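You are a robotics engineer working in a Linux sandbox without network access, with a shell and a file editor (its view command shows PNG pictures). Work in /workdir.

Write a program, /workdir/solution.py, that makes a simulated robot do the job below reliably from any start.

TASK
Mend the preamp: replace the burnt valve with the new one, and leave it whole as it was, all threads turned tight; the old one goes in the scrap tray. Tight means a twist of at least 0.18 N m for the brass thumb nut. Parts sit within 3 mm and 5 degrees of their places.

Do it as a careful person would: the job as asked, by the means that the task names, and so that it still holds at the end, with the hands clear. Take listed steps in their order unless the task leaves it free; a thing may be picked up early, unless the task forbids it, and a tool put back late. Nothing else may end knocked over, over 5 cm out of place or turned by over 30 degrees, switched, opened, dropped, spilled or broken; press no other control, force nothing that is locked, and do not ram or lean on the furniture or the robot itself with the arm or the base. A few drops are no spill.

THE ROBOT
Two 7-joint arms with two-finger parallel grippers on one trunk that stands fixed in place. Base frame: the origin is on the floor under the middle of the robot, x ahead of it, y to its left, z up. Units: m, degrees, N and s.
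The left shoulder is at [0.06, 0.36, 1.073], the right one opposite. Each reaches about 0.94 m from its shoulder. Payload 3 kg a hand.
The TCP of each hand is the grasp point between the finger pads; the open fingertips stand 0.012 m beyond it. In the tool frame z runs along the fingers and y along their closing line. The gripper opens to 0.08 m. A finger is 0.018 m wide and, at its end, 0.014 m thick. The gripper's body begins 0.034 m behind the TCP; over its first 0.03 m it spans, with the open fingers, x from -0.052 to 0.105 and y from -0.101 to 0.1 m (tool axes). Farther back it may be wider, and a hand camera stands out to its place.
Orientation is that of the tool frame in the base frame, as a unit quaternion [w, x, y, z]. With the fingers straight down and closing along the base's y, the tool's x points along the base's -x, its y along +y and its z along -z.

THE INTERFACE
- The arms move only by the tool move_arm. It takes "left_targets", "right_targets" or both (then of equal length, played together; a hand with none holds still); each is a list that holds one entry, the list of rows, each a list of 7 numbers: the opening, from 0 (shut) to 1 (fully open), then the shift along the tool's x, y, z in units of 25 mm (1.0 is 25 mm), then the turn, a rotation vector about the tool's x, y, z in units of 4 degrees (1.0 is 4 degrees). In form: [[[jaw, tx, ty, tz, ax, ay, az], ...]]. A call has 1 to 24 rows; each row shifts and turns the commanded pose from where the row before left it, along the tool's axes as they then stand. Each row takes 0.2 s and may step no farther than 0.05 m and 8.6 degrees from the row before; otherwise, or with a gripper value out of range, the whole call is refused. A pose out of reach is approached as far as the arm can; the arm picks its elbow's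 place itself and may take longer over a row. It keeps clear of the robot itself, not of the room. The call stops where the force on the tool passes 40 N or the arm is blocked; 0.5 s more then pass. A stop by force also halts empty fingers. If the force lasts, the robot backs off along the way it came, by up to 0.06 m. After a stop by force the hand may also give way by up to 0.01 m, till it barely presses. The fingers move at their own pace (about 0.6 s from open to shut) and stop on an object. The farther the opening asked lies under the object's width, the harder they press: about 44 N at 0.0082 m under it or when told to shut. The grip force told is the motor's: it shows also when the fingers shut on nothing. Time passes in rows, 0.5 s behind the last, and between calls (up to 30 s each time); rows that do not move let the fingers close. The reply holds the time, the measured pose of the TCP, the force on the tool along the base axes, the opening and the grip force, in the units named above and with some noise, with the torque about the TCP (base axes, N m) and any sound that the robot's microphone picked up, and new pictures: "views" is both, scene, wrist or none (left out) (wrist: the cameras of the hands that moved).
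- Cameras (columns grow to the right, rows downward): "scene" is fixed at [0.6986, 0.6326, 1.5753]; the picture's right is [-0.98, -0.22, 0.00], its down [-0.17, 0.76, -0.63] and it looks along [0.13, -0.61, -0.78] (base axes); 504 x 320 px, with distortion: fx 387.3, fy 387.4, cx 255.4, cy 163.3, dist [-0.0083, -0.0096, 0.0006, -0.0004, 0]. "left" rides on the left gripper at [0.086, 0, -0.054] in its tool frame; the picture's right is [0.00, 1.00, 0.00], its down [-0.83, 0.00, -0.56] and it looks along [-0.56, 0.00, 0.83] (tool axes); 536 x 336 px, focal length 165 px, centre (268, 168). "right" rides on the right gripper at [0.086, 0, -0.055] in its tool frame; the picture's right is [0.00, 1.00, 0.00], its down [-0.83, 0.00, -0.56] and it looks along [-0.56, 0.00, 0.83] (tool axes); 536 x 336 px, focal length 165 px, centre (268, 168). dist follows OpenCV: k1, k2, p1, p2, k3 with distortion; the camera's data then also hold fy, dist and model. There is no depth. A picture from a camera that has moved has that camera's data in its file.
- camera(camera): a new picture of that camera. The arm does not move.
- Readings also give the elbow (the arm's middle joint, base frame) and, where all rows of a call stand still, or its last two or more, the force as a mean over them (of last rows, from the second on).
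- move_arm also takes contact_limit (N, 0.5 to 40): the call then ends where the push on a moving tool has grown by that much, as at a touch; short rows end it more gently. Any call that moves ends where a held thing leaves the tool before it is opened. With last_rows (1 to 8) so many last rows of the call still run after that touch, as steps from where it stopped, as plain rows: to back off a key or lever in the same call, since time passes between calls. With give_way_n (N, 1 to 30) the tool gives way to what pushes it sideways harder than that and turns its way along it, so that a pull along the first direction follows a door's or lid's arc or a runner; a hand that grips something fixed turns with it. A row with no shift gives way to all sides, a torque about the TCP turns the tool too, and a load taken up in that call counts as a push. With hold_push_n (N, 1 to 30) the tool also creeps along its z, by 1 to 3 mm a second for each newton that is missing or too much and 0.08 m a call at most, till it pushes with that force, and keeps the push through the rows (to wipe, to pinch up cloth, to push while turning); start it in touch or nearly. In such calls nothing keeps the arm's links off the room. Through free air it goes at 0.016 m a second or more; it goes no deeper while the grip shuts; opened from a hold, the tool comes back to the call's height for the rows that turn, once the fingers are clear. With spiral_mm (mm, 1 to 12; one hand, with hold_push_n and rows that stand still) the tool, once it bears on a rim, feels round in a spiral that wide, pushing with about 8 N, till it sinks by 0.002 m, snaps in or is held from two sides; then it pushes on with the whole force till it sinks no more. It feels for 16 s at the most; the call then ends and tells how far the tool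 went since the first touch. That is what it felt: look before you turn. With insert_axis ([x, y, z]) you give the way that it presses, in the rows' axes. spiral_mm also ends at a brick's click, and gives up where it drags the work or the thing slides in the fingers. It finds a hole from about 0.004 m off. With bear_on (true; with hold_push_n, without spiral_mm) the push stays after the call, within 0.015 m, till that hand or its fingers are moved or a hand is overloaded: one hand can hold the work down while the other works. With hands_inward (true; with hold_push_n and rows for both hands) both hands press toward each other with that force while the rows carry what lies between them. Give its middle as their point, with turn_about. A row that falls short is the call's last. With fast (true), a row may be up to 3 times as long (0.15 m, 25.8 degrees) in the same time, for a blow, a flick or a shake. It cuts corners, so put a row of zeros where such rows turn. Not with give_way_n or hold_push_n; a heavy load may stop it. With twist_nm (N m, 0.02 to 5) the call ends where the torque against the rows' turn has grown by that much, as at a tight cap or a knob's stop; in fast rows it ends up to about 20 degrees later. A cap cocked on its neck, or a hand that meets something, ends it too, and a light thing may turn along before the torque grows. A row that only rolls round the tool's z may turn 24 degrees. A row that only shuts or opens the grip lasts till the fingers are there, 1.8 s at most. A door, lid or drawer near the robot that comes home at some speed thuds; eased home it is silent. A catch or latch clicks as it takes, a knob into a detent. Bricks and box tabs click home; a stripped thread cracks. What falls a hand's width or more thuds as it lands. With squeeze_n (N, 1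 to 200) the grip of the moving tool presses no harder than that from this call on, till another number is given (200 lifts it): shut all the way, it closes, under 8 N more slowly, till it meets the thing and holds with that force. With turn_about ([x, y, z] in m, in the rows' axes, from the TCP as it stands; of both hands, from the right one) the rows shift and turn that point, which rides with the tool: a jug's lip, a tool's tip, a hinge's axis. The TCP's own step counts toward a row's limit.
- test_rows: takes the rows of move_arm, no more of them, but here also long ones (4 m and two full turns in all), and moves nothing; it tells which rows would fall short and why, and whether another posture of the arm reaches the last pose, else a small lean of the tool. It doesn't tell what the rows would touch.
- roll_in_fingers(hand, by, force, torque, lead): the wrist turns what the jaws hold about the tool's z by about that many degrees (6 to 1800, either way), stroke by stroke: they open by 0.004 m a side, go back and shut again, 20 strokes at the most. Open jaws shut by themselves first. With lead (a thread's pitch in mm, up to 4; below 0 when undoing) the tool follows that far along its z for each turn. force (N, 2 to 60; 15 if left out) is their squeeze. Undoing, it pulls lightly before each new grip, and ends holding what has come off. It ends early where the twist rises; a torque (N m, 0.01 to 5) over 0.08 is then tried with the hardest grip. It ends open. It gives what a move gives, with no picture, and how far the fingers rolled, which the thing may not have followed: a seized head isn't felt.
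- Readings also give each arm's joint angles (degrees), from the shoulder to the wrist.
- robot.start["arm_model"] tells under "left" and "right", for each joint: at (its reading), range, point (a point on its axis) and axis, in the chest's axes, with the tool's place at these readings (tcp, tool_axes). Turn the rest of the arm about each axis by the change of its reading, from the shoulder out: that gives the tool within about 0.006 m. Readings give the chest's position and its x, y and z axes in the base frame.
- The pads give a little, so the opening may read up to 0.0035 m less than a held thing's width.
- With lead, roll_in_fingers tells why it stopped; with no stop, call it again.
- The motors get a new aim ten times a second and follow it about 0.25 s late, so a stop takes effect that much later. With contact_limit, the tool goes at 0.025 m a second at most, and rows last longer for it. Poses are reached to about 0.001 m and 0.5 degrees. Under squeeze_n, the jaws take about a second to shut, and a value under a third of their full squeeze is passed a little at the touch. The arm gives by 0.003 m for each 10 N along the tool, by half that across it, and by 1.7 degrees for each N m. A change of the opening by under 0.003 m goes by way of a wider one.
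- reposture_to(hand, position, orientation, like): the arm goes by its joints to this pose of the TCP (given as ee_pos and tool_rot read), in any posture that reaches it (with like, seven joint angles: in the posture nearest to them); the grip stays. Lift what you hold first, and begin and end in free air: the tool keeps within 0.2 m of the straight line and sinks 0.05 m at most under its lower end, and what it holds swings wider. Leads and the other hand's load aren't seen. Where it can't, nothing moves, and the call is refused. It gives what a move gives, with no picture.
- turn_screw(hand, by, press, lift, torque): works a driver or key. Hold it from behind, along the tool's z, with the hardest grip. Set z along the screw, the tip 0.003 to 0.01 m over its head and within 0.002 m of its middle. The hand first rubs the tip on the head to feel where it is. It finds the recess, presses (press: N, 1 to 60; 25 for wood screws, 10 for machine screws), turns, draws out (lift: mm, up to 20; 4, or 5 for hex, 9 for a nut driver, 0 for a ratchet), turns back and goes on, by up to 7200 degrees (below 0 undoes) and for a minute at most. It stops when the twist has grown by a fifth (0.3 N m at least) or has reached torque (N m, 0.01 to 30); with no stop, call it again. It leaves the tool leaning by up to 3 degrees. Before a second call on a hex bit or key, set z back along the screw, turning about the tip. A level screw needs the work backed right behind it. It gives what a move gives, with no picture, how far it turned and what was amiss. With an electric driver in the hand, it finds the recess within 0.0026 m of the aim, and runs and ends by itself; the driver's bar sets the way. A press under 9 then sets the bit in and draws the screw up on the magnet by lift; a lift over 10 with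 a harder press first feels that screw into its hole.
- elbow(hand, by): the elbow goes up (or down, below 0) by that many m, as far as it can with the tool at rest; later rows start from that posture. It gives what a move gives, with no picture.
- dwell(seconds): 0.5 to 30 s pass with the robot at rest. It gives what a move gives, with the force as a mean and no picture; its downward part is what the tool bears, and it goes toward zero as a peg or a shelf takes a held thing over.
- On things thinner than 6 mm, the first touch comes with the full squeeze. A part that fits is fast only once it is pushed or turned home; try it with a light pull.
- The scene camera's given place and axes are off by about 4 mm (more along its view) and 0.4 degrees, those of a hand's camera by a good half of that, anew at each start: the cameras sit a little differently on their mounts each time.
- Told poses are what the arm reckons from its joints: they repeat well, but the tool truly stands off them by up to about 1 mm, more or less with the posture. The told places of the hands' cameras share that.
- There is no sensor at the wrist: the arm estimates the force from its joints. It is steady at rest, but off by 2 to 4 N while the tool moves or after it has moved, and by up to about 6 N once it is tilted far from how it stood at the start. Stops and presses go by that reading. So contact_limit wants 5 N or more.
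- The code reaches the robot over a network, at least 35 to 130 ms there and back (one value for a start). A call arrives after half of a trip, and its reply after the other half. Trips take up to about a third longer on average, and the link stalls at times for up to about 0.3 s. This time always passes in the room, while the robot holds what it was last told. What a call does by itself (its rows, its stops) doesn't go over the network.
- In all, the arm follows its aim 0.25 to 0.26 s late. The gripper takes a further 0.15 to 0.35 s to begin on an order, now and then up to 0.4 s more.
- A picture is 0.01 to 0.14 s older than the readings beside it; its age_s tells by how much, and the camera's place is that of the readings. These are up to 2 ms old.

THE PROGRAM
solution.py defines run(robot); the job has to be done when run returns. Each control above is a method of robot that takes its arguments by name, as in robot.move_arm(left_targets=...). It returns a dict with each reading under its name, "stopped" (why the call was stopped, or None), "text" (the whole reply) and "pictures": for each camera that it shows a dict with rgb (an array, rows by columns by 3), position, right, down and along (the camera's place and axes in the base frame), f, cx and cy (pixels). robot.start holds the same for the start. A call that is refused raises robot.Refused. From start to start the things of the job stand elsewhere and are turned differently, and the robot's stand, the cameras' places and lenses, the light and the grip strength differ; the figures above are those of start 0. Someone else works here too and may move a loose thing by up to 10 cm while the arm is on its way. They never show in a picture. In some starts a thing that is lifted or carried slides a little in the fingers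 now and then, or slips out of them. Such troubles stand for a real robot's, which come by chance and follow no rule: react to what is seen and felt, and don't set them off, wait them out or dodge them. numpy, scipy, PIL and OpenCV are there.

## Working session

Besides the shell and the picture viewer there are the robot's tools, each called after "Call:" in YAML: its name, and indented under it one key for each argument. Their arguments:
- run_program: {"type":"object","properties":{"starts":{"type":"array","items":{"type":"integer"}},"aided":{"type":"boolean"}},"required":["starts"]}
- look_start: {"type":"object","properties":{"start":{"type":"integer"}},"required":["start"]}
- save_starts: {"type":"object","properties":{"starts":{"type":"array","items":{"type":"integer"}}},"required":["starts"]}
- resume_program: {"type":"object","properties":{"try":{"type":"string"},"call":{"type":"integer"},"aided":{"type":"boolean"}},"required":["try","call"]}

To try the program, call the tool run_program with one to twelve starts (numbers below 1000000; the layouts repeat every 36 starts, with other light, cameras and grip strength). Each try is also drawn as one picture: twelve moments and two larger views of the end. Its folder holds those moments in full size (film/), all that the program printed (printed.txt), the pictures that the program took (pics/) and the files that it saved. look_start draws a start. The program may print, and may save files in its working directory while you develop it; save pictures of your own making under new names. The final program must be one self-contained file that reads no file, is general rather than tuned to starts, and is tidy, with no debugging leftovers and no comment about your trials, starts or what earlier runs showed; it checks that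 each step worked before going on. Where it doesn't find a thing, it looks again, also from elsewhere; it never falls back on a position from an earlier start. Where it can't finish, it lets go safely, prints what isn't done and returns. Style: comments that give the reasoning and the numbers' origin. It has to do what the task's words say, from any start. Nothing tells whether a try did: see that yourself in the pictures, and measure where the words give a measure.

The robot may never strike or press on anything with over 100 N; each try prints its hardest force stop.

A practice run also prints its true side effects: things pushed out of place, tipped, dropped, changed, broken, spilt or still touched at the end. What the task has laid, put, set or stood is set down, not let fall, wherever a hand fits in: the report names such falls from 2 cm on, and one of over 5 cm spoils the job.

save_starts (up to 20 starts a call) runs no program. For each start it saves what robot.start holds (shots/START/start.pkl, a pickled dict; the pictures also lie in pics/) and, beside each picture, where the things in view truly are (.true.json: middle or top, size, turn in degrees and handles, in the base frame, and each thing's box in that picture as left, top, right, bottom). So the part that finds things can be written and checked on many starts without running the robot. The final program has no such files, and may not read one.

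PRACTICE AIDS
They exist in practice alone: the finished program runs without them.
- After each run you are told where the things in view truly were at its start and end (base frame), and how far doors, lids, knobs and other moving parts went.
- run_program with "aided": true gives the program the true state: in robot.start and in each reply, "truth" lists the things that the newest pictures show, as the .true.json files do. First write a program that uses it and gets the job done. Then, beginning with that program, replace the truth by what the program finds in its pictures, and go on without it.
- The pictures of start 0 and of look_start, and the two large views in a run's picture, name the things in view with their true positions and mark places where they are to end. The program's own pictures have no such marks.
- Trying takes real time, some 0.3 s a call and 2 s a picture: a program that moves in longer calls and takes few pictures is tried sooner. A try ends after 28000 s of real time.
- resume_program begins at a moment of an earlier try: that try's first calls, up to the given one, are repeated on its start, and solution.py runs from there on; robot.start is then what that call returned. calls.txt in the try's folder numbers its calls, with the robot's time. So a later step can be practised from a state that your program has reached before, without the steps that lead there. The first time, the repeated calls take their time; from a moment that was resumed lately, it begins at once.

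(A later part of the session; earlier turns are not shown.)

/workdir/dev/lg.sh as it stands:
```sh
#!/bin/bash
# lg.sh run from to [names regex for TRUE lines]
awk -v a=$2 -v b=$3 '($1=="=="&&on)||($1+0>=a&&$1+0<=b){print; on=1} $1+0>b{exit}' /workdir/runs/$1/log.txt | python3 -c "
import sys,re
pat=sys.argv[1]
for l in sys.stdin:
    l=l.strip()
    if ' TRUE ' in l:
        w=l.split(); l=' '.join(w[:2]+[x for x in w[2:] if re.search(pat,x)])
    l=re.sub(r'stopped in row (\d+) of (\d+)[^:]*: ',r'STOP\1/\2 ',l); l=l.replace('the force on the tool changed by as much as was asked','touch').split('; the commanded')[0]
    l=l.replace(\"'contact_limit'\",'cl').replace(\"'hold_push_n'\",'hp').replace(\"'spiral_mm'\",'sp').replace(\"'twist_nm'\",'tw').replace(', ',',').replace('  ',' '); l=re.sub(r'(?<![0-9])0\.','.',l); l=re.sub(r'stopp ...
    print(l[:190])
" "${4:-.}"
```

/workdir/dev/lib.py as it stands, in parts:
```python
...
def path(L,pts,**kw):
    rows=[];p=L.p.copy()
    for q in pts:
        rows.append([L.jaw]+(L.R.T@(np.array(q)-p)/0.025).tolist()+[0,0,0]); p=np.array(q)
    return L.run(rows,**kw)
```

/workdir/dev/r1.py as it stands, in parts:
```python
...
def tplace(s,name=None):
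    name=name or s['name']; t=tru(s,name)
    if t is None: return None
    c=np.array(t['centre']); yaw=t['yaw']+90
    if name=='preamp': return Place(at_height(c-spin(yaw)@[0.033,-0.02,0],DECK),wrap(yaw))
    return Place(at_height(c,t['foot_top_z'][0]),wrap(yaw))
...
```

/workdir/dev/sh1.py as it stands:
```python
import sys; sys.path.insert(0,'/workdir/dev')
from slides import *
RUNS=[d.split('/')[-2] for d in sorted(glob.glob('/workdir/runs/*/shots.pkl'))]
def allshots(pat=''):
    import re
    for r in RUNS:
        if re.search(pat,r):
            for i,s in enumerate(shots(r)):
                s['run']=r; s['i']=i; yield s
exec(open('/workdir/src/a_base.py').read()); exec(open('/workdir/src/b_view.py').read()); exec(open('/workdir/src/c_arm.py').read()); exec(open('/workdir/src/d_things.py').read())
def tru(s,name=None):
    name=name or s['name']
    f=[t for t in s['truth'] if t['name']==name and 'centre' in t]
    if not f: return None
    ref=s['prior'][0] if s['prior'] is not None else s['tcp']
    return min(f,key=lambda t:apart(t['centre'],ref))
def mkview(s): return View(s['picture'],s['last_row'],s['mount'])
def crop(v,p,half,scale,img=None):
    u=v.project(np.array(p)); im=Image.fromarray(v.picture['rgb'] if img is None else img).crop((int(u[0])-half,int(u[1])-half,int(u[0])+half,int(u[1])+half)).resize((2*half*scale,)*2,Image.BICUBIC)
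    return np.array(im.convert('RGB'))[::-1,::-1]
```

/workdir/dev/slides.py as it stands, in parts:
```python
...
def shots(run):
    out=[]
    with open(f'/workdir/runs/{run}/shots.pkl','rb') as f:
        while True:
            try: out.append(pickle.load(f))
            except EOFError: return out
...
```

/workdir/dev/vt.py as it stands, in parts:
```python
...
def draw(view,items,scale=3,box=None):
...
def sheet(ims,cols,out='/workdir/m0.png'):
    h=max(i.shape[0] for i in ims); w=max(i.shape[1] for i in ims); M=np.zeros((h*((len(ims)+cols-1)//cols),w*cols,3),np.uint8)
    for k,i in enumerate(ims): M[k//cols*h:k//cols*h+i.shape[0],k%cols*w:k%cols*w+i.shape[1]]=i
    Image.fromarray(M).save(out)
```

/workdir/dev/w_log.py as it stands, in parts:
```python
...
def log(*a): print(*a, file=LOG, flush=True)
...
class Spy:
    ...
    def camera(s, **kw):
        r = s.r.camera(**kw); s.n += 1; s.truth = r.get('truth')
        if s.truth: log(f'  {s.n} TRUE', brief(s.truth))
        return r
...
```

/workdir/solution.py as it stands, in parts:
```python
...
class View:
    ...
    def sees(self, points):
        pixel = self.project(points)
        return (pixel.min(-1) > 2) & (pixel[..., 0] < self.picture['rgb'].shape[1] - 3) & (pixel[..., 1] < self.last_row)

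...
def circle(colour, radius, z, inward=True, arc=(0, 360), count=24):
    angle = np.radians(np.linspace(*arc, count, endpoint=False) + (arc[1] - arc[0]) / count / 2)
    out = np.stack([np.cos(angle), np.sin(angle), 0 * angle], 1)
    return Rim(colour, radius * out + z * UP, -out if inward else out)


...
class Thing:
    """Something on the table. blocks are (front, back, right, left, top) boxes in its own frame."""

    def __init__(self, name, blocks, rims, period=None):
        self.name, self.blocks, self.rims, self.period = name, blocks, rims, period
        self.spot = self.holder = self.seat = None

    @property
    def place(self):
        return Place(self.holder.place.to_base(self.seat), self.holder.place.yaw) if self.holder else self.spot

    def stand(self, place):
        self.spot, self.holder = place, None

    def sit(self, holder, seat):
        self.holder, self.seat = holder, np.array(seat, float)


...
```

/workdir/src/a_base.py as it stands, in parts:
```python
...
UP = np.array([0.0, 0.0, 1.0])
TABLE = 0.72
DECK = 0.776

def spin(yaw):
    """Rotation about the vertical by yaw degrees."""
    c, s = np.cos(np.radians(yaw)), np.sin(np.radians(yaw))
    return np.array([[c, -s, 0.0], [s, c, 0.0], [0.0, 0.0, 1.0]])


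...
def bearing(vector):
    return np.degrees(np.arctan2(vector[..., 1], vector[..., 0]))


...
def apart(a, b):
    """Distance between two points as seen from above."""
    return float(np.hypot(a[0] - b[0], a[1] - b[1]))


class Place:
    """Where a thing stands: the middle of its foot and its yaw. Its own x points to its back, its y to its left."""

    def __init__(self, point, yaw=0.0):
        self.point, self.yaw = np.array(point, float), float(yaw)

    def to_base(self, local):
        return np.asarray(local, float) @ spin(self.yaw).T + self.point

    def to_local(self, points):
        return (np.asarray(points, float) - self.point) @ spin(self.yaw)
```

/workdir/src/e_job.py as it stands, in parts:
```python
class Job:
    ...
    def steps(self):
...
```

Call:
resume_program:
  try: "021_start18"
  call: 180
  aided: true

```text
start 18: the program crashed; ended at 564 s after 64 calls; force stops 0; side effects: valve new broken; picture: runs/025_start18/film.png
truly, at the start (base frame, m): preamp middle [0.789, 0.104, 0.777], turned -94.0 degrees; valve cage middle [0.756, 0.126, 0.811], turned -94.0 degrees; new valve middle [0.815, 0.328, 0.75], turned -72.0 degrees; valve shield can middle [0.756, 0.126, 0.807], turned -94.0 degrees; brass thumb nut middle [0.761, 0.192, 0.787], turned -94.0 degrees; brass thumb nut middle [0.751, 0.061, 0.787], turned -94.0 degrees; scrap tray top [0.827, -0.161, 0.724], turned -81.0 degrees; preamp level knob middle [0.701, 0.028, 0.747], turned to 83.0 degrees (shut 0.0, open 300.0); preamp bass knob middle [0.704, 0.073, 0.747], turned to 65.0 degrees (shut 0.0, open 300.0); preamp gain knob middle [0.707, 0.117, 0.747], turned to 47.0 degrees (shut 0.0, open 300.0); scrap tray middle [0.827, -0.161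, 0.734], turned -81.0 degrees
truly, at the end (base frame, m): preamp middle [0.784, 0.107, 0.777], turned -94.0 degrees; valve cage middle [0.62, 0.124, 0.755], turned -90.0 degrees; new valve middle [-0.975, -9.348, -60.014], turned -156.0 degrees; valve shield can middle [0.669, 0.449, 0.749], turned -90.0 degrees; brass thumb nut middle [0.621, 0.275, 0.728], turned 23.0 degrees; brass thumb nut middle [0.62, 0.374, 0.728], turned 21.0 degrees; burnt valve middle [0.827, -0.162, 0.749], turned -89.0 degrees; scrap tray top [0.827, -0.161, 0.724], turned -81.0 degrees; preamp level knob middle [0.697, 0.029, 0.747], turned to 83.0 degrees (shut 0.0, open 300.0); scrap tray middle [0.827, -0.161, 0.734], turned -81.0 degrees; preamp bass knob middle [0.699, 0.074, 0.747], turned to 65.0 degrees (shut 0.0, open 300.0); preamp gain knob middle [0.702, 0.119, 0.747], turned to 47.0 degrees (shut 0.0, open 300.0)
truly, parts that move: preamp level knob turns from 0 (shut) to 300 (open) degrees: 83 at the start, 83 to 83 on the way, 83 at the end; preamp bass knob turns from 0 (shut) to 300 (open) degrees: 65 at the start, 65 to 65 on the way, 65 at the end; preamp gain knob turns from 0 (shut) to 300 (open) degrees: 47 at the start, 47 to 47 on the way, 47 at the end
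Traceback (most recent call last):
  File "solution.py", line 814, in run
    if part.place: views(part, part.place.point)
                   ~~~~~^^^^^^^^^^^^^^^^^^^^^^^^
  File "solution.py", line 802, in views
    arm.move(at_height(arm.aim, max(arm.aim[2], .87))); arm.move(at_height(p + d, .87), yaw); arm.move(at_height(p, TABLE) + d)
                                                        ~~~~~~~~^^^^^^^^^^^^^^^^^^^^^^^^^^^^
  File "solution.py", line 297, in move
    return self.play([(jaw, self.aim + s * (point - self.aim), self.yaw + s * (yaw - self.yaw)) for s in shares],
           ~~~~~~~~~^^^^^^^^^^^^^^^^^^^^^^^^^^^^^^^^^^^^^^^^^^^^^^^^^^^^^^^^^^^^^^^^^^^^^^^^^^^^^^^^^^^^^^^^^^^^^
  File "solution.py", line 277, in play
    self.read(self.robot.move_arm(**{self.side + '_targets': [rows]}, **options))
              ~~~~~~~~~~~~~~~~~~~^^^^^^^^^^^^^^^^^^^^^^^^^^^^^^^^^^^^^^^^^^^^^^^
  File "solution.py", line 734, in move_arm
    r = s.r.move_arm(**kw); s.n += 1; s.t = r['t']; k = 'left_' if 'left_targets' in kw else 'right_'
Refused: row 1 steps farther than a row can; nothing moved
```

```bash
cd /workdir; dev/lg.sh 025_start18 36 64 'new' | cut -c1-150; python - <<'E'
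import sys; sys.path.insert(0,'dev')
from sh1 import *
S=shots('025_start18')
ims=[]
for s in S:
    t=tru(s,'new valve')
    if t and s['tcp'][2]>.79: ims.append(crop(mkview(s),t['centre'],45,3)); print(s['n'],t['centre'],t['tilt'],s['tcp'])
sheet(ims,6)
E
```

```text
36 TRUE newvalve[.64,.559,.745]y-42.0t0
37 t533 l n5 [.6399 .5602 .819 ] y.3 g.0467/0 F[-.2,-.1,1.8] Tz.05
38 TRUE newvalve[.64,.559,.745]y-42.0t0
39 t534 l n1 [.64  .559 .8018] y.2 g.0467/0 F[1.4,-.4,1.6] Tz-.04
40 t537 l n11 {cl: 8} [.6401 .5587 .7494] y.2 g.0467/0 F[1.3,-.5,1.2] Tz.22
41 t538 l n1 [.6401 .5587 .7495] y.2 g.0208/35 F[.8,.1,1.4] Tz.18
42 t540 l n7 [.6397 .5587 .7693] y.2 g.0208/35 F[-.8,.0,1.2] Tz-.07
43 t541 l n2 [.6398 .5601 .8304] y.3 g.0208/36 F[-.1,-1.1,2.9] Tz-.15
44 t542 l n1 [.6402 .5599 .8304] y.1 g.0208/35 F[-2.1,-1.4,1.3] Tz-.04
45 t542 l n1 [.6401 .5598 .8309] y.0 g.0208/35 F[-.3,-.1,2.4] Tz-.11
46 t543 l n1 [.6398 .56  .8307] y-.0 g.0208/35 F[1.0,-.4,.9] Tz-.04
47 t544 l n1 [.64  .5603 .8309] y-.0 g.0208/35 F[-1.1,.0,.8] Tz-.06
48 t545 l n1 [.64  .5599 .8309] y.0 g.0208/35 F[.0,-1.7,.8] Tz-.01
49 t546 l n1 [.6399 .5601 .8302] y.2 g.0208/35 F[-.3,.0,.2] Tz-.11
50 t547 l n1 [.6401 .5593 .8298] y.1 g.0208/36 F[1.3,-1.3,2.2] Tz.03
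51 t549 l n2 [.64  .5602 .8173] y.1 g.0208/36 F[.7,-.8,.3] Tz.06
52 t550 l n1 [.6394 .5609 .817 ] y.0 g.0799/0 F[-2.0,-1.5,1.0] Tz.08 crash
53 t551 l n2 [.6394 .5605 .869 ] y.2 g.0799/0 F[-1.2,.1,2.4] Tz.1
54 t552 l n1 [.6398 .5603 .8695] y.0 g.0799/0 F[-1.9,-1.6,.7] Tz.24
55 t553 l n1 [.6398 .5604 .8695] y-.1 g.0799/0 F[1.9,-.8,.6] Tz.11
56 t554 l n1 [.6402 .56  .8697] y.0 g.0799/0 F[.6,-.2,1.6] Tz-.01
57 t555 l n1 [.6393 .5603 .8694] y.0 g.0799/0 F[.1,-1.7,1.1] Tz.1
58 t556 l n1 [.6392 .5606 .8694] y-.1 g.0799/0 F[-1.0,.1,1.4] Tz-.07
59 t556 l n1 [.6398 .561 .8691] y-.1 g.0799/0 F[-.2,1.2,1.6] Tz.12
60 t557 l n1 [.64  .5604 .8689] y.0 g.0799/0 F[-.6,.3,1.9] Tz-.01
61 TRUE newvalve[-.975,-9.348,-60.014]y-156.0t124
62 t558 l n1 [.6396 .5606 .8694] y-.1 g.0799/0 F[.0,1.0,.6] Tz-.01
63 t563 l n24 [ .5053 -.2489 .8698] y-.0 g.0799/0 F[.8,-1.5,1.6] Tz.05
5 [0.815, 0.328, 0.75] 0 [0.8154 0.3286 0.8244]
20 [0.64, 0.559, 0.745] 0 [0.6401 0.561  0.8203]
24 [0.64, 0.559, 0.745] 0 [0.6797 0.5608 0.8598]
28 [0.64, 0.559, 0.745] 0 [0.6398 0.5604 0.8409]
32 [0.64, 0.559, 0.745] 0 [0.6394 0.5605 0.8399]
36 [0.64, 0.559, 0.745] 0 [0.6395 0.6406 0.9396]
38 [0.64, 0.559, 0.745] 0 [0.6399 0.5602 0.819 ]
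```

View /workdir/m0.png

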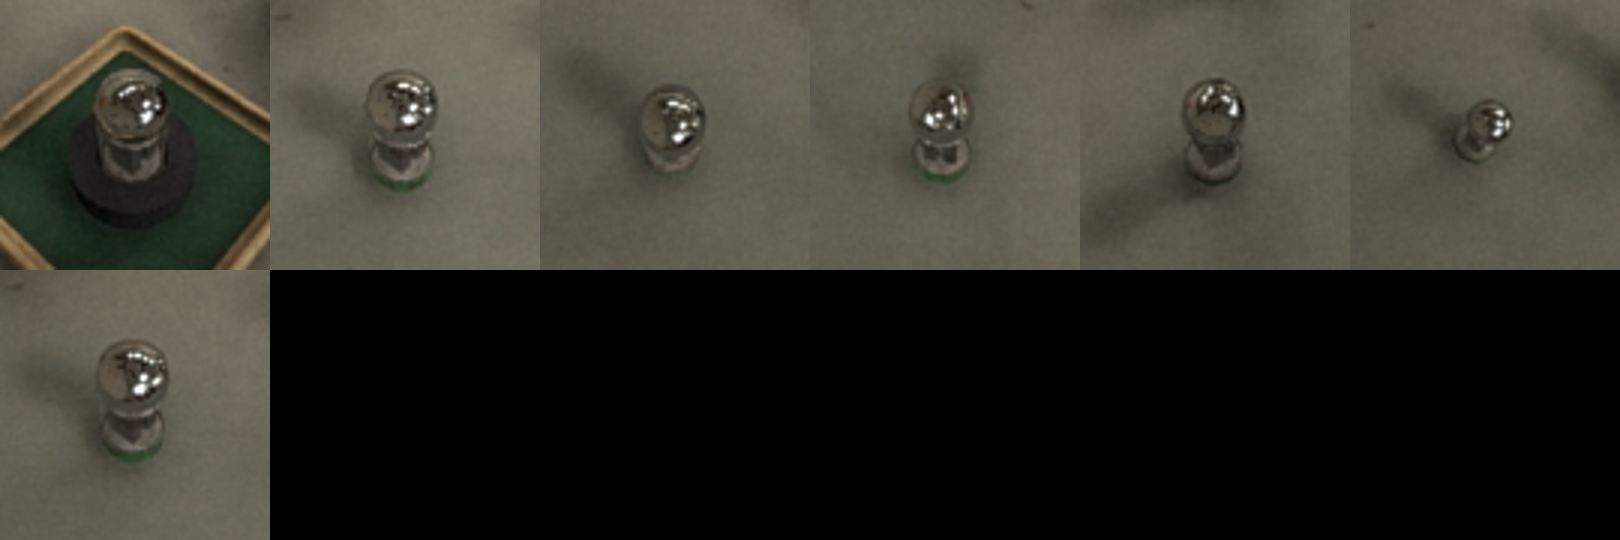

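```bash
cd /workdir; cp -r src src_v1; cat > src/b_view.py <<'E'


# ---------------------------------------------------------------- Seeing ----

RED, ORANGE, BRASS, GREEN, DARK, ODD = range(6)


class View:
    """A hand camera's picture as colour maps, with its geometry. The fingers begin at last_row."""

    def __init__(self, picture, last_row, mount_error):
        self.picture, self.last_row = picture, last_row
        self.correct(mount_error)
        rgb = cv2.GaussianBlur(picture['rgb'].astype(np.float32), (0, 0), 0.6)
        grey = self.table_colour(rgb)
        red, green, blue = np.moveaxis(rgb / grey, -1, 0)
        warm, yellow = red - green, green - blue
        around = cv2.medianBlur(np.ascontiguousarray(picture['rgb'], np.uint8), 61)
        # Each map is about 0 on the table and 1 or more on what it is named for; ODD is unlike its surroundings.
        self.maps = np.stack([np.maximum(warm - np.maximum(yellow, 0), 0) / 0.3,
                              np.maximum(np.minimum(warm, 2 * yellow), 0) / 0.5,
                              np.maximum(yellow, 0) / 0.25,
                              np.maximum(-warm, 0) / 0.12,
                              (1 - (red + green + blue) / 3) / 0.5,
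                              np.abs((rgb - around) / grey).max(-1) / 0.3])

    def table_colour(self, rgb):
        """The commonest tint on the table's plane. The table is grey, so this takes out exposure and colour cast."""
        points = table_grid(0.005)
        pixels = self.project(points[self.sees(points)]).round().astype(int)
        found = rgb[pixels[:, 1], pixels[:, 0]] + 1
        tints = np.diff(np.log(found))
        plain = np.ones(len(found), bool)
        for tolerance in (0.2, 0.1, 0.06):
            off = np.abs(tints - np.median(tints[plain], 0)).max(1)
            plain = off <= max(tolerance, off.min())
        return np.median(found[plain], 0)

    def correct(self, mount_error):
        """Shifts (m) and turns (radians) the camera along its own axes from where it is said to be."""
        given = np.array([self.picture[axis] for axis in ('right', 'down', 'along')], float)
        self.origin = np.array(self.picture['position'], float) + mount_error[:3] @ given
        self.axes = Rotation.from_rotvec(mount_error[3:]).as_matrix() @ given

    def project(self, points):
        ahead = (points - self.origin) @ self.axes.T
        centre = np.array([self.picture['cx'], self.picture['cy']]) - 0.5
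        return centre + self.picture['f'] * ahead[..., :2] / np.maximum(ahead[..., 2:], 1e-3)

    def sees(self, points):
        pixel = self.project(points)
        return (pixel.min(-1) > 2) & (pixel[..., 0] < self.maps_width - 3) & (pixel[..., 1] < self.last_row)

    @property
    def maps_width(self):
        return self.picture['rgb'].shape[1]

    def read(self, colours, pixels):
        where = np.broadcast_arrays(colours, pixels[..., 1], pixels[..., 0])
        return map_coordinates(self.maps, where, order=1, mode='nearest')


def rim(colour, points, rising, wall=0.0):
    """An edge of a thing: points in its own frame, and the way in which a colour map rises across it.

    Seen from the side on which the colour is low, the colour ends lower by wall, at the foot of the face there.
    """
    one = np.ones((len(points), 1))
    return np.hstack([colour * one, points, np.gradient(points, axis=0), np.multiply(rising, one), wall * one])


def line(colour, start, end, rising, wall=0.0, count=10):
    return rim(colour, np.linspace(start, end, count + 2)[1:-1], rising, wall)


def arc(colour, radius, z, rising, wall=0.0, span=(-180, 180), count=24):
    """Part of a level circle. The colour rises 'in', 'out' or 'down'."""
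    angles = np.radians(np.linspace(*span, 2 * count + 1)[1::2])
    out = np.stack([np.cos(angles), np.sin(angles), 0 * angles], 1)
    return rim(colour, radius * out + z * UP, {'in': -out, 'out': out, 'down': -UP}[rising], wall)


def rectangle(colour, front, back, right, left, z, walls=(0.0,) * 4, count=12):
    sides = [((front, right, z), (front, left, z), (1, 0, 0)), ((back, right, z), (back, left, z), (-1, 0, 0)),
             ((front, right, z), (back, right, z), (0, 1, 0)), ((front, left, z), (back, left, z), (0, -1, 0))]
    return np.vstack([line(colour, *side, wall, count) for side, wall in zip(sides, walls)])


class Outline:
    """How a thing is known in a picture: by its rims, of which the share `sure` must show.

    It is sought on a grid of `step` at the given yaws. A round thing has none: its x points away from the camera.
    """

    def __init__(self, rims, step, sure, yaws=None):
        self.step, self.sure, self.yaws = step, sure, yaws
        colours, self.points, self.along, self.rising, self.walls = np.split(np.vstack(rims), [1, 4, 7, 10], axis=1)
        self.colours = colours.ravel()

    def seen_from(self, eye):
        """The rims' points for a camera at eye (in the thing's frame)."""
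        outside = ((eye[..., None, :] - self.points) * self.rising).sum(-1, keepdims=True) < 0
        return self.points - outside * self.walls * UP

    def scan(self, view, grid):
        """A rough search: the four places on the grid where the colours change most as the rims say."""
        options = [bearing(grid - view.origin)] if self.yaws is None else [np.full(len(grid), y) for y in self.yaws]
        scores = []
        for yaws in options:
            turn = Rotation.from_rotvec(np.radians(yaws)[:, None] * UP).as_matrix()
            points = self.seen_from(np.einsum('gi,gij->gj', view.origin - grid, turn))[:, 1::3]
            high, low = (grid[:, None] + (points + side * self.step * self.rising[1::3]) @ turn.transpose(0, 2, 1)
                         for side in (0.7, -0.7))
            rise = view.read(self.colours[1::3], view.project(high)) - view.read(self.colours[1::3], view.project(low))
            scores.append((np.clip(rise, -0.7, 0.7) * view.sees(low)).mean(1))
        best, score = np.argmax(scores, 0), np.max(scores, 0)
        places = []
        for _ in range(4):
            i = score.argmax()
            places.append(Place(grid[i], options[best[i]][i]))
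            score[np.linalg.norm(grid - grid[i], axis=1) < 0.015] = -1
        return places

    def trace(self, view, place, span):
        """Seeks the steepest rise within span pixels of each rim point, across its rim.

        Gives a row for each edge found (the rim's point, the edge's pixel, its normal) and the count of points in view.
        """
        local = self.seen_from(place.to_local(view.origin))
        pixel, along, across = (view.project(place.to_base(local + shift))
                                for shift in (0, 0.1 * self.along, 0.001 * self.rising))
        normal = (along - pixel)[:, ::-1] * [1, -1]
        normal *= (np.sign((normal * (across - pixel)).sum(1)) / (np.linalg.norm(normal, axis=1) + 1e-9))[:, None]
        offsets = np.arange(-span - 1.5, span + 1.6, 0.25)
        profile = view.read(self.colours[:, None], pixel[:, None] + offsets[:, None] * normal[:, None])
        # An edge is placed by its slope over 1.5 px and judged by its rise over 3 px, the width of the lens's blur.
        slope, rise = profile[:, 9:-3] - profile[:, 3:-9], profile[:, 12:] - profile[:, :-12]
        peak, seen = slope.argmax(1), view.sees(place.to_base(local))
        good = seen & (rise[np.arange(len(peak)), peak] > 0.3) & (peak > 0) & (peak < slope.shape[1] - 1)
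        return np.hstack([local, pixel + offsets[6 + peak][:, None] * normal, normal])[good], seen.sum()

    def fit(self, view, guess):
        """Moves a guessed place onto the picture's edges. Gives the share of the rims that then show, and the place."""
        turns = self.yaws is not None
        place = guess if turns else Place(guess.point, bearing(guess.point - view.origin))
        for span in (5, 3, 2):
            edges, in_view = self.trace(view, place, span)
            if len(edges) < 10:
                return 0.0, place
            change = least_squares(lambda c: np.append(misses(view, place.nudged(c * [1, 1, turns]), edges), 0.02 * c),
                                   np.zeros(3), loss='cauchy', f_scale=0.7).x
            place = place.nudged(change)
        # A thing that is mostly out of the picture must not pass on the little that is left of it.
        return (np.abs(misses(view, place, edges)) < 1.2).sum() / max(in_view, 0.6 * len(self.points)), place


def misses(view, place, edges):
    """Distances in pixels between the rim points of a thing at this place and the edges traced for them."""
    return ((view.project(place.to_base(edges[:, :3])) - edges[:, 3:5]) * edges[:, 5:]).sum(1)


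def calibrate(views, outline, place):
    """Finds how the camera truly sits on the hand: only then do its views of one thing from all sides agree.

    Gives the mount's error and the median miss in pixels that is left.
    """
    usual = np.array([0.002] * 3 + [np.radians(0.25)] * 3)  # The stated error of a hand camera's mount.

    def apply(guess):
        for view in views:
            view.correct(guess[:6] * usual)
        return place.nudged(guess[6:])

    def errors(guess, edges):
        moved = apply(guess)
        return np.concatenate([misses(view, moved, seen) for view, seen in zip(views, edges)] + [0.5 * guess[:6]])

    best = np.zeros(9)
    for span in (6, 3, 2):
        found = apply(best)
        edges = [outline.trace(view, found, span)[0] for view in views]
        result = least_squares(errors, best, args=(edges,), loss='cauchy', f_scale=0.5)
        best = result.x
    return best[:6] * usual, np.median(np.abs(result.fun))
E
python - <<'E'
s=open('/workdir/src/a_base.py').read()
s=s.replace('''        return (np.asarray(points, float) - self.point) @ spin(self.yaw)
''','''        return (np.asarray(points, float) - self.point) @ spin(self.yaw)

    def nudged(self, change):
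        """This place shifted along x and y (mm) and turned (degrees)."""
        return Place(self.point + [change[0] / 1000, change[1] / 1000, 0], self.yaw + change[2])
''').replace('''class Place:''','''def table_grid(step):
    """Points on the table, from its front edge to the leaflet and the tools at its back."""
    x, y = np.meshgrid(np.arange(0.56, 0.95, step), np.arange(-0.48, 0.68, step))
    return np.stack([x.ravel(), y.ravel(), np.full(x.size, TABLE)], 1)


class Place:''')
open('/workdir/src/a_base.py','w').write(s)
s=open('/workdir/src/b_view.py').read()
s=s.replace('''
    @property
    def maps_width(self):
        return self.picture['rgb'].shape[1]
''','').replace("        pixel = self.project(points)\n        return (pixel.min(-1) > 2) & (pixel[..., 0] < self.maps_width - 3)","        pixel, width = self.project(points), self.picture['rgb'].shape[1]\n        return (pixel.min(-1) > 2) & (pixel[..., 0] < width - 3)")
open('/workdir/src/b_view.py','w').write(s)
E
cat > src/d_things.py <<'E'


# ---------------------------------------------------------------- The things ----
# Sizes were measured on the things themselves, in the hand camera's pictures and by touch.

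class Thing:
    """Something on the table. blocks are the (front, back, right, left, top) boxes that it fills, in its own frame.

    It looks the same again when turned by period; a round thing has none.
    """

    def __init__(self, name, blocks, outline, period=None):
        self.name, self.blocks, self.outline, self.period = name, blocks, outline, period
        self.spot = self.holder = self.seat = None

    @property
    def place(self):
        return Place(self.holder.place.to_base(self.seat), self.holder.place.yaw) if self.holder else self.spot

    def stand(self, place):
        self.spot, self.holder = place, None

    def sit(self, holder, seat):
        self.holder, self.seat = holder, np.array(seat, float)


class Part(Thing):
    """A thing to be gripped.

    width: between the pads. grip: the TCP's height over its foot. home: its foot in the preamp's frame.
    lip: how much higher it stands if it misses its seat. push: the force that seats it.
    parking: where on the table it is least in the way of the later steps.
    """

    def __init__(self, name, blocks, outline, width, grip, home, lip, push, parking, period=None):
        super().__init__(name, blocks, outline, period)
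        self.width, self.grip, self.home, self.lip, self.push = width, grip, np.array(home, float), lip, push
        self.parking = parking
        self.opening = min(width + 0.026, 0.08)
        self.engaged = 0.0  # Degrees by which a nut is screwed on.


def square(half, top, y=0.0):
    return -half, half, y - half, y + half, top


def make_preamp():
    """Its frame lies on the red deck, in the middle of the valve's socket."""
    blocks = [(-0.058, 0.108, -0.145, 0.105, 0),  # The chassis, with the knobs on its front.
              (0.044, 0.099, -0.136, -0.066, 0.058),  # The transformer.
              (0.064, 0.092, 0.058, 0.086, 0.046),  # The capacitor.
              square(0.018, 0.012), square(0.003, 0.012, STUD), square(0.003, 0.012, -STUD)]
    # The front panel is cream; the other faces are as red as the deck.
    deck = rectangle(RED, -0.0412, 0.108, -0.145, 0.105, 0, (0, 0.05, 0.05, 0.05), 30)
    return Thing('preamp', blocks, Outline([deck], 0.008, 0.55, range(-48, 49, 6)), 360)


def make_spare_tray():
    """A square of green felt with a black ring that holds the new valve."""
    rims = [rectangle(GREEN, -0.042, 0.042, -0.042, 0.042, 0.005), arc(GREEN, 0.021, 0.005, 'out', -0.014)]
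    return Thing('spare valve tray', [square(0.05, 0.012), square(0.021, 0.019)],
                 Outline(rims, 0.006, 0.45, range(-45, 45, 10)), 90)


def make_scrap_tray():
    walls = [(-0.05, -0.045, -0.065, 0.065, 0.028), (0.045, 0.05, -0.065, 0.065, 0.028),
             (-0.05, 0.05, -0.065, -0.06, 0.028), (-0.05, 0.05, 0.06, 0.065, 0.028)]
    rims = [rectangle(ORANGE, -0.049, 0.049, -0.064, 0.064, 0.028, (0.025,) * 4)]
    return Thing('scrap tray', walls, Outline(rims, 0.008, 0.5, range(-90, 90, 10)), 180)


def make_nut(side):
    """Its home is where its thread begins. The near rim of its head fades into shade and is left out."""
    rims = [arc(BRASS, 0.0128, 0.016, 'in', span=(-130, 130)), arc(DARK, 0.003, 0.016, 'in', count=12)]
    return Part('brass thumb nut', [square(0.013, 0.016)], Outline(rims, 0.003, 0.65), width=0.024, grip=0.018,
                home=(0, side * STUD, 0.009), lip=0.004, push=5, parking=(0.62, 0.3 - side * 0.035))


def make_cage():
    """A black box with a flange on each side."""
    rims = [rectangle(DARK, -0.027, 0.027, -0.027, 0.027, 0.07, (0.068,) * 4, 8)]
    for side in (1, -1):
        rims += [line(DARK, (x, side * 0.04, 0.002), (x, side * 0.082, 0.002), (-np.sign(x), 0, 0), 0.002)
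                 for x in (-0.014, 0.014)]
        rims += [line(DARK, (-0.014, side * 0.082, 0.002), (0.014, side * 0.082, 0.002), (0, -side, 0), count=6)]
    return Part('valve cage', [square(0.027, 0.07), (-0.014, 0.014, -0.082, 0.082, 0.003)],
                Outline(rims, 0.005, 0.6, range(-90, 90, 6)), width=0.054, grip=0.044,
                home=(0, 0, 0), lip=0.013, push=6, parking=(0.62, 0.13), period=180)


def make_can():
    """Its side mirrors the table, so it is known by its bright top and the hole in that."""
    rims = [arc(DARK, 0.0055, 0.0588, 'in'), arc(DARK, 0.015, 0.0588, 'out')]
    return Part('valve shield can', [square(0.017, 0.058)], Outline(rims, 0.003, 0.6), width=0.033, grip=0.029,
                home=(0, 0, 0.002), lip=0.011, push=8, parking=(0.67, 0.44))


def make_valve(name, rims):
    return Part(name, [square(0.011, 0.05)], Outline(rims, 0.003, 0.62), width=0.021, grip=0.029,
                home=(0, 0, 0.002), lip=0.011, push=13, parking=(0.62, -0.06))


def make_burnt_valve():
    """A white dome on a dark body."""
    rims = [arc(DARK, 0.0105, 0.0372, 'down', span=(110, 250), count=16)]
    for side in (1, -1):
        rims += [line(DARK, (0, side * 0.011, 0.012), (0, side * 0.011, 0.028), (0, -side, 0), count=8),
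                 line(DARK, (0, side * 0.011, 0.034), (0, side * 0.01, 0.044), (0, side, 0), count=5)]
    return make_valve('burnt valve', rims)


def make_new_valve():
    """Clear glass: little shows but its mirrored dome and its foot."""
    return make_valve('new valve', [arc(ODD, 0.011, 0.041, 'in', span=(-130, 130)),
                                    arc(ODD, 0.0105, 0.0, 'in', span=(120, 240), count=10)])
E
sed -i 's/^DECK = 0.776/DECK = 0.776\nSTUD = 0.066\nTHREAD = 2160\nHIGHEST_YAW = 109/' src/a_base.py
cat > dev/r5.py <<'E'
import sys; sys.path.insert(0,'/workdir/dev')
from r1 import *
TH={t.name:t for t in (make_preamp(),make_spare_tray(),make_scrap_tray(),make_nut(1),make_cage(),make_can(),make_burnt_valve(),make_new_valve())}
def drawo(v,o,q,scale=3,box=(400,330)):
    class R: points=o.seen_from(q.to_local(v.origin))
    return draw(v,[([R],q)],scale,box)
if __name__=='__main__':
  pat=sys.argv[1]; ims=[]
  for name in sys.argv[2:]:
    o=TH[name].outline; out=[]; t0=time.time(); n=0; A=[]
    for s in allshots(pat):
        if s['held']==name or s['i'] in (1,2) and '02[13]' in pat: continue
        for t in [t for t in s['truth'] or [] if t['name']==name and 'centre' in t]:
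            s['prior']=(t['centre'],0); p=tplace(s,name); rng=1.1*(s['tcp'][2]+.054-TABLE)
            if s['tcp'][2]-p.point[2]<0.065 or apart(p.point,s['tcp'])>rng or p.point[2]>.75 and name!='preamp' or t['tilt']>5: continue
            if s['held'] and name==s['held']: continue
            v=mkview(s)
            if not v.sees(p.point+.01*UP): continue
            grid=table_grid(o.step); grid[:,2]=p.point[2]; grid=grid[v.sees(grid)&(np.linalg.norm((grid-s['tcp'])[:,:2],axis=1)<rng)]
            R=[o.fit(v,c) for c in o.scan(v,grid)]; n+=1
            others=[u['centre'] for u in s['truth'] if u['name']==name and 'centre' in u]
            good=[(sc,q) for sc,q in R if apart(q.point,p.point)<.012]; bad=[sc for sc,q in R if min(apart(q.point,c) for c in others)>=.012]
            sc,q=max(good,key=lambda g:g[0]) if good else (0,p)
            A.append((s['name']==name,sc,max(bad+[0]),apart(q.point,p.point)*1000,f"{s['run'][9:]}.{s['i']}",v,q))
    for tgt in (True,False):
        B=[a for a in A if a[0]==tgt]
        if B: print(f"{name:18} target={tgt} n={len(B)} share pct0,10,50 {np.percentile([a[1] for a in B],[0,10,50]).round(2)} false top {sorted([(round(float(a[2]),2),a[4]) for a in B])[-3:]} err50,100 {np.percentile([a[3] for a in B if a[1]>=o.sure] or [0],[50,100]).round(1)} low {[(a[4],round(float(a[1]),2)) for a in B if a[1]<o.sure][:6]}")
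    ims+=[drawo(a[5],o,a[6]) for a in sorted([a for a in A if a[0]] or A,key=lambda a:a[1])[:4]]
    print('  sec',round((time.time()-t0)/max(n,1),2))
  sheet(ims,4)
E
python dev/r5.py '021' 'valve cage' 'valve shield can' 'burnt valve' 'brass thumb nut' > /tmp/a.txt & python dev/r5.py '021' 'spare valve tray' 'scrap tray'  >/tmp/b.txt; wait; python dev/r5.py '021|025' 'new valve'; cat /tmp/a.txt /tmp/b.txt
```

```text
new valve          target=True n=6 share pct0,10,50 [0.   0.29 0.69] false top [(0.59, '18.3'), (0.59, '18.6'), (0.62, '18.7')] err50,100 [1.3 1.5] low [('18.3', 0.0), ('18.5', 0.59)]
new valve          target=False n=81 share pct0,10,50 [0. 0. 0.] false top [(0.85, '3.0'), (0.85, '3.1'), (0.85, '3.2')] err50,100 [0. 0.] low [('14.0', 0.0), ('14.1', 0.0), ('14.2', 0.0), ('14.3', 0.0), ('14.4', 0.0), ('14.6', 0.0)]
  sec 0.27
valve cage         target=True n=7 share pct0,10,50 [0.85 0.85 0.89] false top [(0.49, '22.23'), (0.51, '18.23'), (0.53, '17.22')] err50,100 [1.4 3. ] low []
valve cage         target=False n=6 share pct0,10,50 [0.6 0.6 0.6] false top [(0.26, '18.19'), (0.29, '20.19'), (0.32, '19.20')] err50,100 [1.9 2.6] low [('14.10', 0.6), ('14.18', 0.6), ('19.20', 0.6)]
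  sec 2.21
valve shield can   target=True n=7 share pct0,10,50 [0.96 0.97 0.98] false top [(0.29, '19.21'), (0.29, '20.21'), (0.31, '18.20')] err50,100 [1.1 3.2] low []
  sec 0.19
burnt valve        target=True n=7 share pct0,10,50 [0.95 0.97 0.98] false top [(0.43, '18.14'), (0.44, '20.15'), (0.51, '3.14')] err50,100 [1.7 3. ] low []
burnt valve        target=False n=13 share pct0,10,50 [0.95 0.95 0.98] false top [(0.48, '14.30'), (0.48, '14.40'), (0.5, '14.21')] err50,100 [1.3 1.9] low []
  sec 0.24
brass thumb nut    target=True n=34 share pct0,10,50 [0.33 0.83 0.96] false top [(0.42, '18.26'), (0.42, '18.26'), (0.97, '22.28')] err50,100 [1.6 3.6] low [('22.28', 0.33)]
brass thumb nut    target=False n=35 share pct0,10,50 [0.81 0.82 0.92] false top [(0.53, '14.8'), (0.53, '19.8'), (0.53, '20.11')] err50,100 [1.7 3. ] low []
  sec 0.19
spare valve tray   target=True n=15 share pct0,10,50 [0.5  0.54 0.74] false top [(0.31, '22.17'), (0.32, '3.17'), (0.54, '19.1')] err50,100 [1.6 9.2] low []
spare valve tray   target=False n=119 share pct0,10,50 [0.44 0.54 0.64] false top [(0.36, '3.10'), (0.54, '19.0'), (0.54, '19.2')] err50,100 [3.9 9.2] low [('19.25', 0.44)]
  sec 0.77
scrap tray         target=True n=15 share pct0,10,50 [0.23 0.45 0.77] false top [(0.46, '14.2'), (0.62, '33.2'), (0.81, '19.2')] err50,100 [2.4 5. ] low [('19.2', 0.23), ('19.16', 0.44), ('20.16', 0.46)]
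scrap tray         target=False n=43 share pct0,10,50 [0.23 0.7  0.74] false top [(0.62, '33.1'), (0.81, '19.0'), (0.81, '19.1')] err50,100 [2.5 5.8] low [('19.0', 0.23), ('19.1', 0.23)]
  sec 0.67
```

```bash
cd /workdir; python - <<'E'
import sys; sys.path.insert(0,'dev')
from r5 import *
ims=[]
for run,i,name in (('021_start19',2,'scrap tray'),('021_start19',16,'scrap tray'),('021_start20',16,'scrap tray'),('021_start33',2,'scrap tray'),('021_start19',1,'spare valve tray'),('021_start22',17,'spare valve tray'),('021_start3',26,'brass thumb nut'),('021_start3',23,'valve cage')):
    s=shots(run)[i]; v=mkview(s); o=TH[name].outline; p=tplace(s,name)
    sc,q=o.fit(v,p); print(run,i,round(sc,2),p.point,p.yaw,q.point,q.yaw)
    ims.append(drawo(v,o,q,4 if i<3 or 'nut' in name else 2.5))
sheet(ims,4)
E
```

```text
021_start19 2 0.81 [ 0.825 -0.185  0.72 ] -21.0 [ 0.8337 -0.1992  0.72  ] -21.06889150769678
021_start19 16 0.6 [ 0.825 -0.185  0.72 ] -21.0 [ 0.825  -0.1872  0.72  ] -20.916165511510627
021_start20 16 0.65 [ 0.795 -0.18   0.72 ] 10.0 [ 0.7935 -0.1771  0.72  ] 9.829345030787044
021_start33 2 0.73 [ 0.803 -0.145  0.72 ] -12.0 [ 0.8022 -0.1489  0.72  ] -11.55801721213469
021_start19 1 0.56 [0.825 0.318 0.72 ] 19.0 [0.8348 0.3219 0.72  ] 24.7176322481809
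021_start22 17 0.81 [0.798 0.331 0.72 ] 0.0 [0.7988 0.3326 0.72  ] 0.5898934472201515
021_start3 26 0.89 [0.621 0.275 0.72 ] 113.0 [0.6215 0.2755 0.72  ] -1.7851857162506573
021_start3 23 0.87 [0.619 0.125 0.72 ] 0.0 [0.6196 0.1255 0.72  ] -0.1268861242928427
```

View /workdir/m0.png

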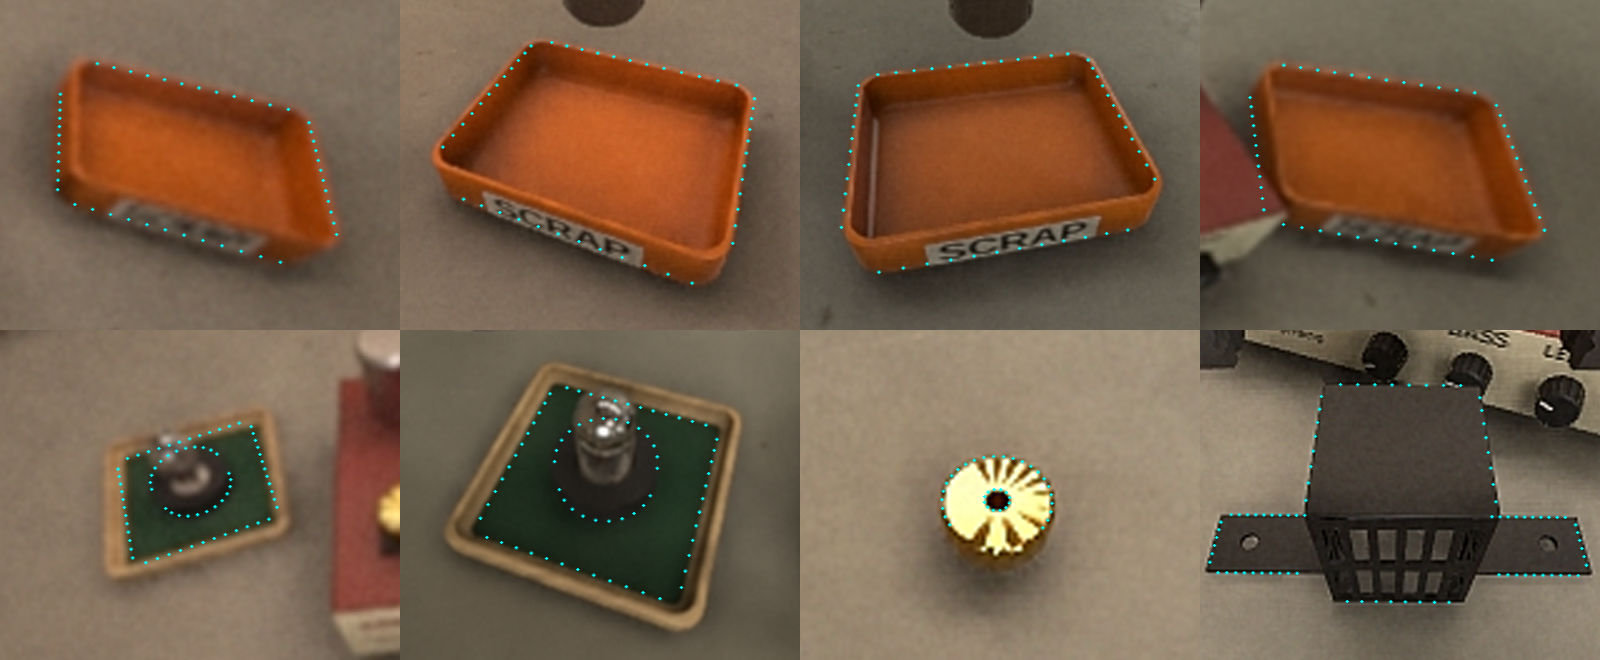

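```bash
cd /workdir; for r in 023_start19 023_start20 023_start14 021_start18; do echo $r; grep -E "twist_nm|==" runs/$r/log.txt | tail -22 | sed -E 's/stopped in row ([0-9]+) of ([0-9]+)[^:]*: the torque.*/STOP\1\/\2/; s/\[[^]]*\] y/y/; s/F\[[^]]*\]//; s/ +/ /g; s/.twist_nm.: /tw/' | awk '{ $1=""; $2=""; $3=""; printf "%s |", $0} END {print ""}' | cut -c1-1500; done; cat dev/x2.py; ls dev/e1[4-8].py; cat dev/e17.py dev/e18.py
```

```text
023_start19

023_start20

023_start14

021_start18
   shield can 195 510.3 |   cage 212 537.4 |   the left nut 229 561.3 |   n15 {tw0.35} y-124.3 g0.0232 Tz0.04 |   n15 {tw0.35} y-124.1 g0.0248 Tz0.1 |   n15 {tw0.35} y-123.8 g0.0245 Tz0.1 |   n15 {tw0.35} y-88.7 g0.0232 Tz-0.22 stopped in row 7 (left hand): the torque grew by the amount asked; the commanded pose is now the measured one |   n15 {tw0.35} y-123.5 g0.0248 Tz0.16 |   n15 {tw0.35} y-100.7 g0.0233 Tz-0.06 stopped in row 11 (left hand): the torque grew by the amount asked; the commanded pose is now the measured one |   n15 {tw0.35} y-101.4 g0.0233 Tz0.02 stopped in row 11 (left hand): the torque grew by the amount asked; the commanded pose is now the measured one |   the right nut 293 762.1 |   n12 {tw0.35} y57.2 g0.0232 Tz-0.03 |   n12 {tw0.35} y57.2 g0.0232 Tz-0.19 |   n12 {tw0.35} y57.2 g0.0232 Tz0.03 |   n12 {tw0.35} y57.3 g0.0231 Tz-0.06 |   n12 {tw0.35} y57.4 g0.0232 Tz-0.07 |   n12 {tw0.35} y57.1 g0.0232 Tz-0.03 |   n12 {tw0.35} y57.2 g0.0232 Tz0.03 |   n12 {tw0.35} y79.9 g0.0232 Tz-0.18 stopped in row 8 (left hand): the torque grew by the amount asked; the commanded pose is now the measured one |   n12 {tw0.35} y70.4 g0.0232 Tz-0.04 stopped in row 10 (left hand): the torque grew by the amount asked; the commanded pose is now the measured one |   hands 369 1003.5 |   |
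def run(robot):
    job = Aided(robot); job.survey(); a = job.left; nut = job.nuts[1]
    job.locate_preamp(0.036); p = nut.place.point + 0.08 * UP
    job.travel(a, p, 90)
    for y in (100, 105, 110, 115, 120, 125, 130, 80):
        a.move(p, y); r = robot.test_rows(left_targets=[[[0.45, 0, 0, 2.48, 0, 0, 0]]])
        print(y, round(bearing(a.axes[:, 1]) % 360 - 90, 1), ((a.position - p) * 1000).round(1), np.round(robot.dwell(seconds=0.5)['left_joint angles']), r['text'][:70])
    for n in job.nuts:
        job.locate_preamp(); print(job.preamp.place.point, job.preamp.place.yaw); job.unscrew(n)
    job.locate_preamp(); print(job.preamp.place.point, job.preamp.place.yaw, job.spy.t)
dev/e14.py
dev/e15.py
dev/e16.py
dev/e17.py
dev/e18.py
def sp(H,c,z0,o,name,push=5,mm=5):
    p=c+np.array([o[0],o[1],0])/1000
    H.go(p+z0*UP,tag=''); H.go(p+(z0-0.02)*UP,step=0.002,contact_limit=5,tag=''); z=H.p[2]; t=H.r['t']
    r=H.play([(0,H.ap,H.aR)]*2,hold_push_n=push,spiral_mm=mm)
    print(o,'touch',z,'->',H.p,'dt',round(r['t']-t,1),r['stopped'],r.get('heard'),r.get('the left tool went since the first touch')); H.tr(name,'preamp')
    H.go([H.p[0],H.p[1],z0],step=0.003,tag='')
def run(robot):
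    H=Hand(robot,'left'); H.st=lambda *a,**k:0
    n=np.array([0.815,0.333,0]); H.go(n+0.754*UP); H.grip(0,squeeze_n=200); H.go(n+0.87*UP)
    c=np.array([0.7785,0.132,0]); R0=leanR(-7)
    H.go(c+0.87*UP,R0)
    for o in ((0,3),(3,0),(0,0)): sp(H,c,0.825,o,'new valve',12)
    H.go(c+0.80*UP,step=0.002,contact_limit=14); print(H.p,H.r.get('heard')); H.grip(0.04); H.go(c+0.9*UP); H.tr('new valve','preamp')
    s=np.array([0.72,0.47,0]); H.go(s+0.9*UP,leanR(0),jaw=0.06); H.go(s+0.749*UP); H.grip(0); H.go(s+0.89*UP); H.go(c+0.89*UP,R0); H.go(c+0.865*UP);  H.go(c+0.825*UP,step=0.004,contact_limit=5); 
    for o in ((0,2.5),(2.5,0),(0,0)): sp(H,c,0.825,o,'can',6)
    H.go(c+0.80*UP,step=0.002,contact_limit=8); print(H.p,H.r.get('heard')); H.grip(0.06); H.go(c+0.92*UP); H.tr('can','new valve','preamp')
    s=np.array([0.663,0.129,0]); H.go(s+0.92*UP,leanR(1),jaw=0.08); H.go(s+0.764*UP); H.grip(0); H.go(s+0.91*UP); H.go(c+0.91*UP,R0); H.go(c+0.84*UP,step=0.01)
    for o in ((0,3),(3,0),(-2,-2)): sp(H,c,0.84,o,'cage',6)
    H.go(c+0.84*UP,leanR(-8.5)); sp(H,c,0.84,(1,1),'cage',6)

DECK_RIMS=rectangle('red',-0.042,0.108,-0.145,0.105,0,20)
def run(robot):
    L,R=Arm(robot,'left'),Arm(robot,'right')
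    R.move([0.5,-0.4,1.05],0)
    L.move([0.68,0.13,1.0],0); v=L.look()
    pl,q=max((refine(v,DECK_RIMS,p,1) for p in scan(v,DECK_RIMS,np.array([0.78,0.12,DECK]),0.15,range(-45,46,5),0.007)),key=lambda x:x[1])
    for a,z in ((60,.94),(0,.94),(0,.885),(-90,.94),(-150,.94)):
        L.move(at_height(pl.point,z),pl.yaw+a); v=L.look()
    L.move([0.78,0.34,0.94],0); L.look(); L.move([0.80,0.34,0.84],0); L.look(); L.move([0.6,0.4,1.0])
    R.move([0.70,-0.15,0.95],0); R.look(); R.move([0.78,-0.15,0.86],10,15); R.look(); print(round(q,2),round(v.last_row))
```

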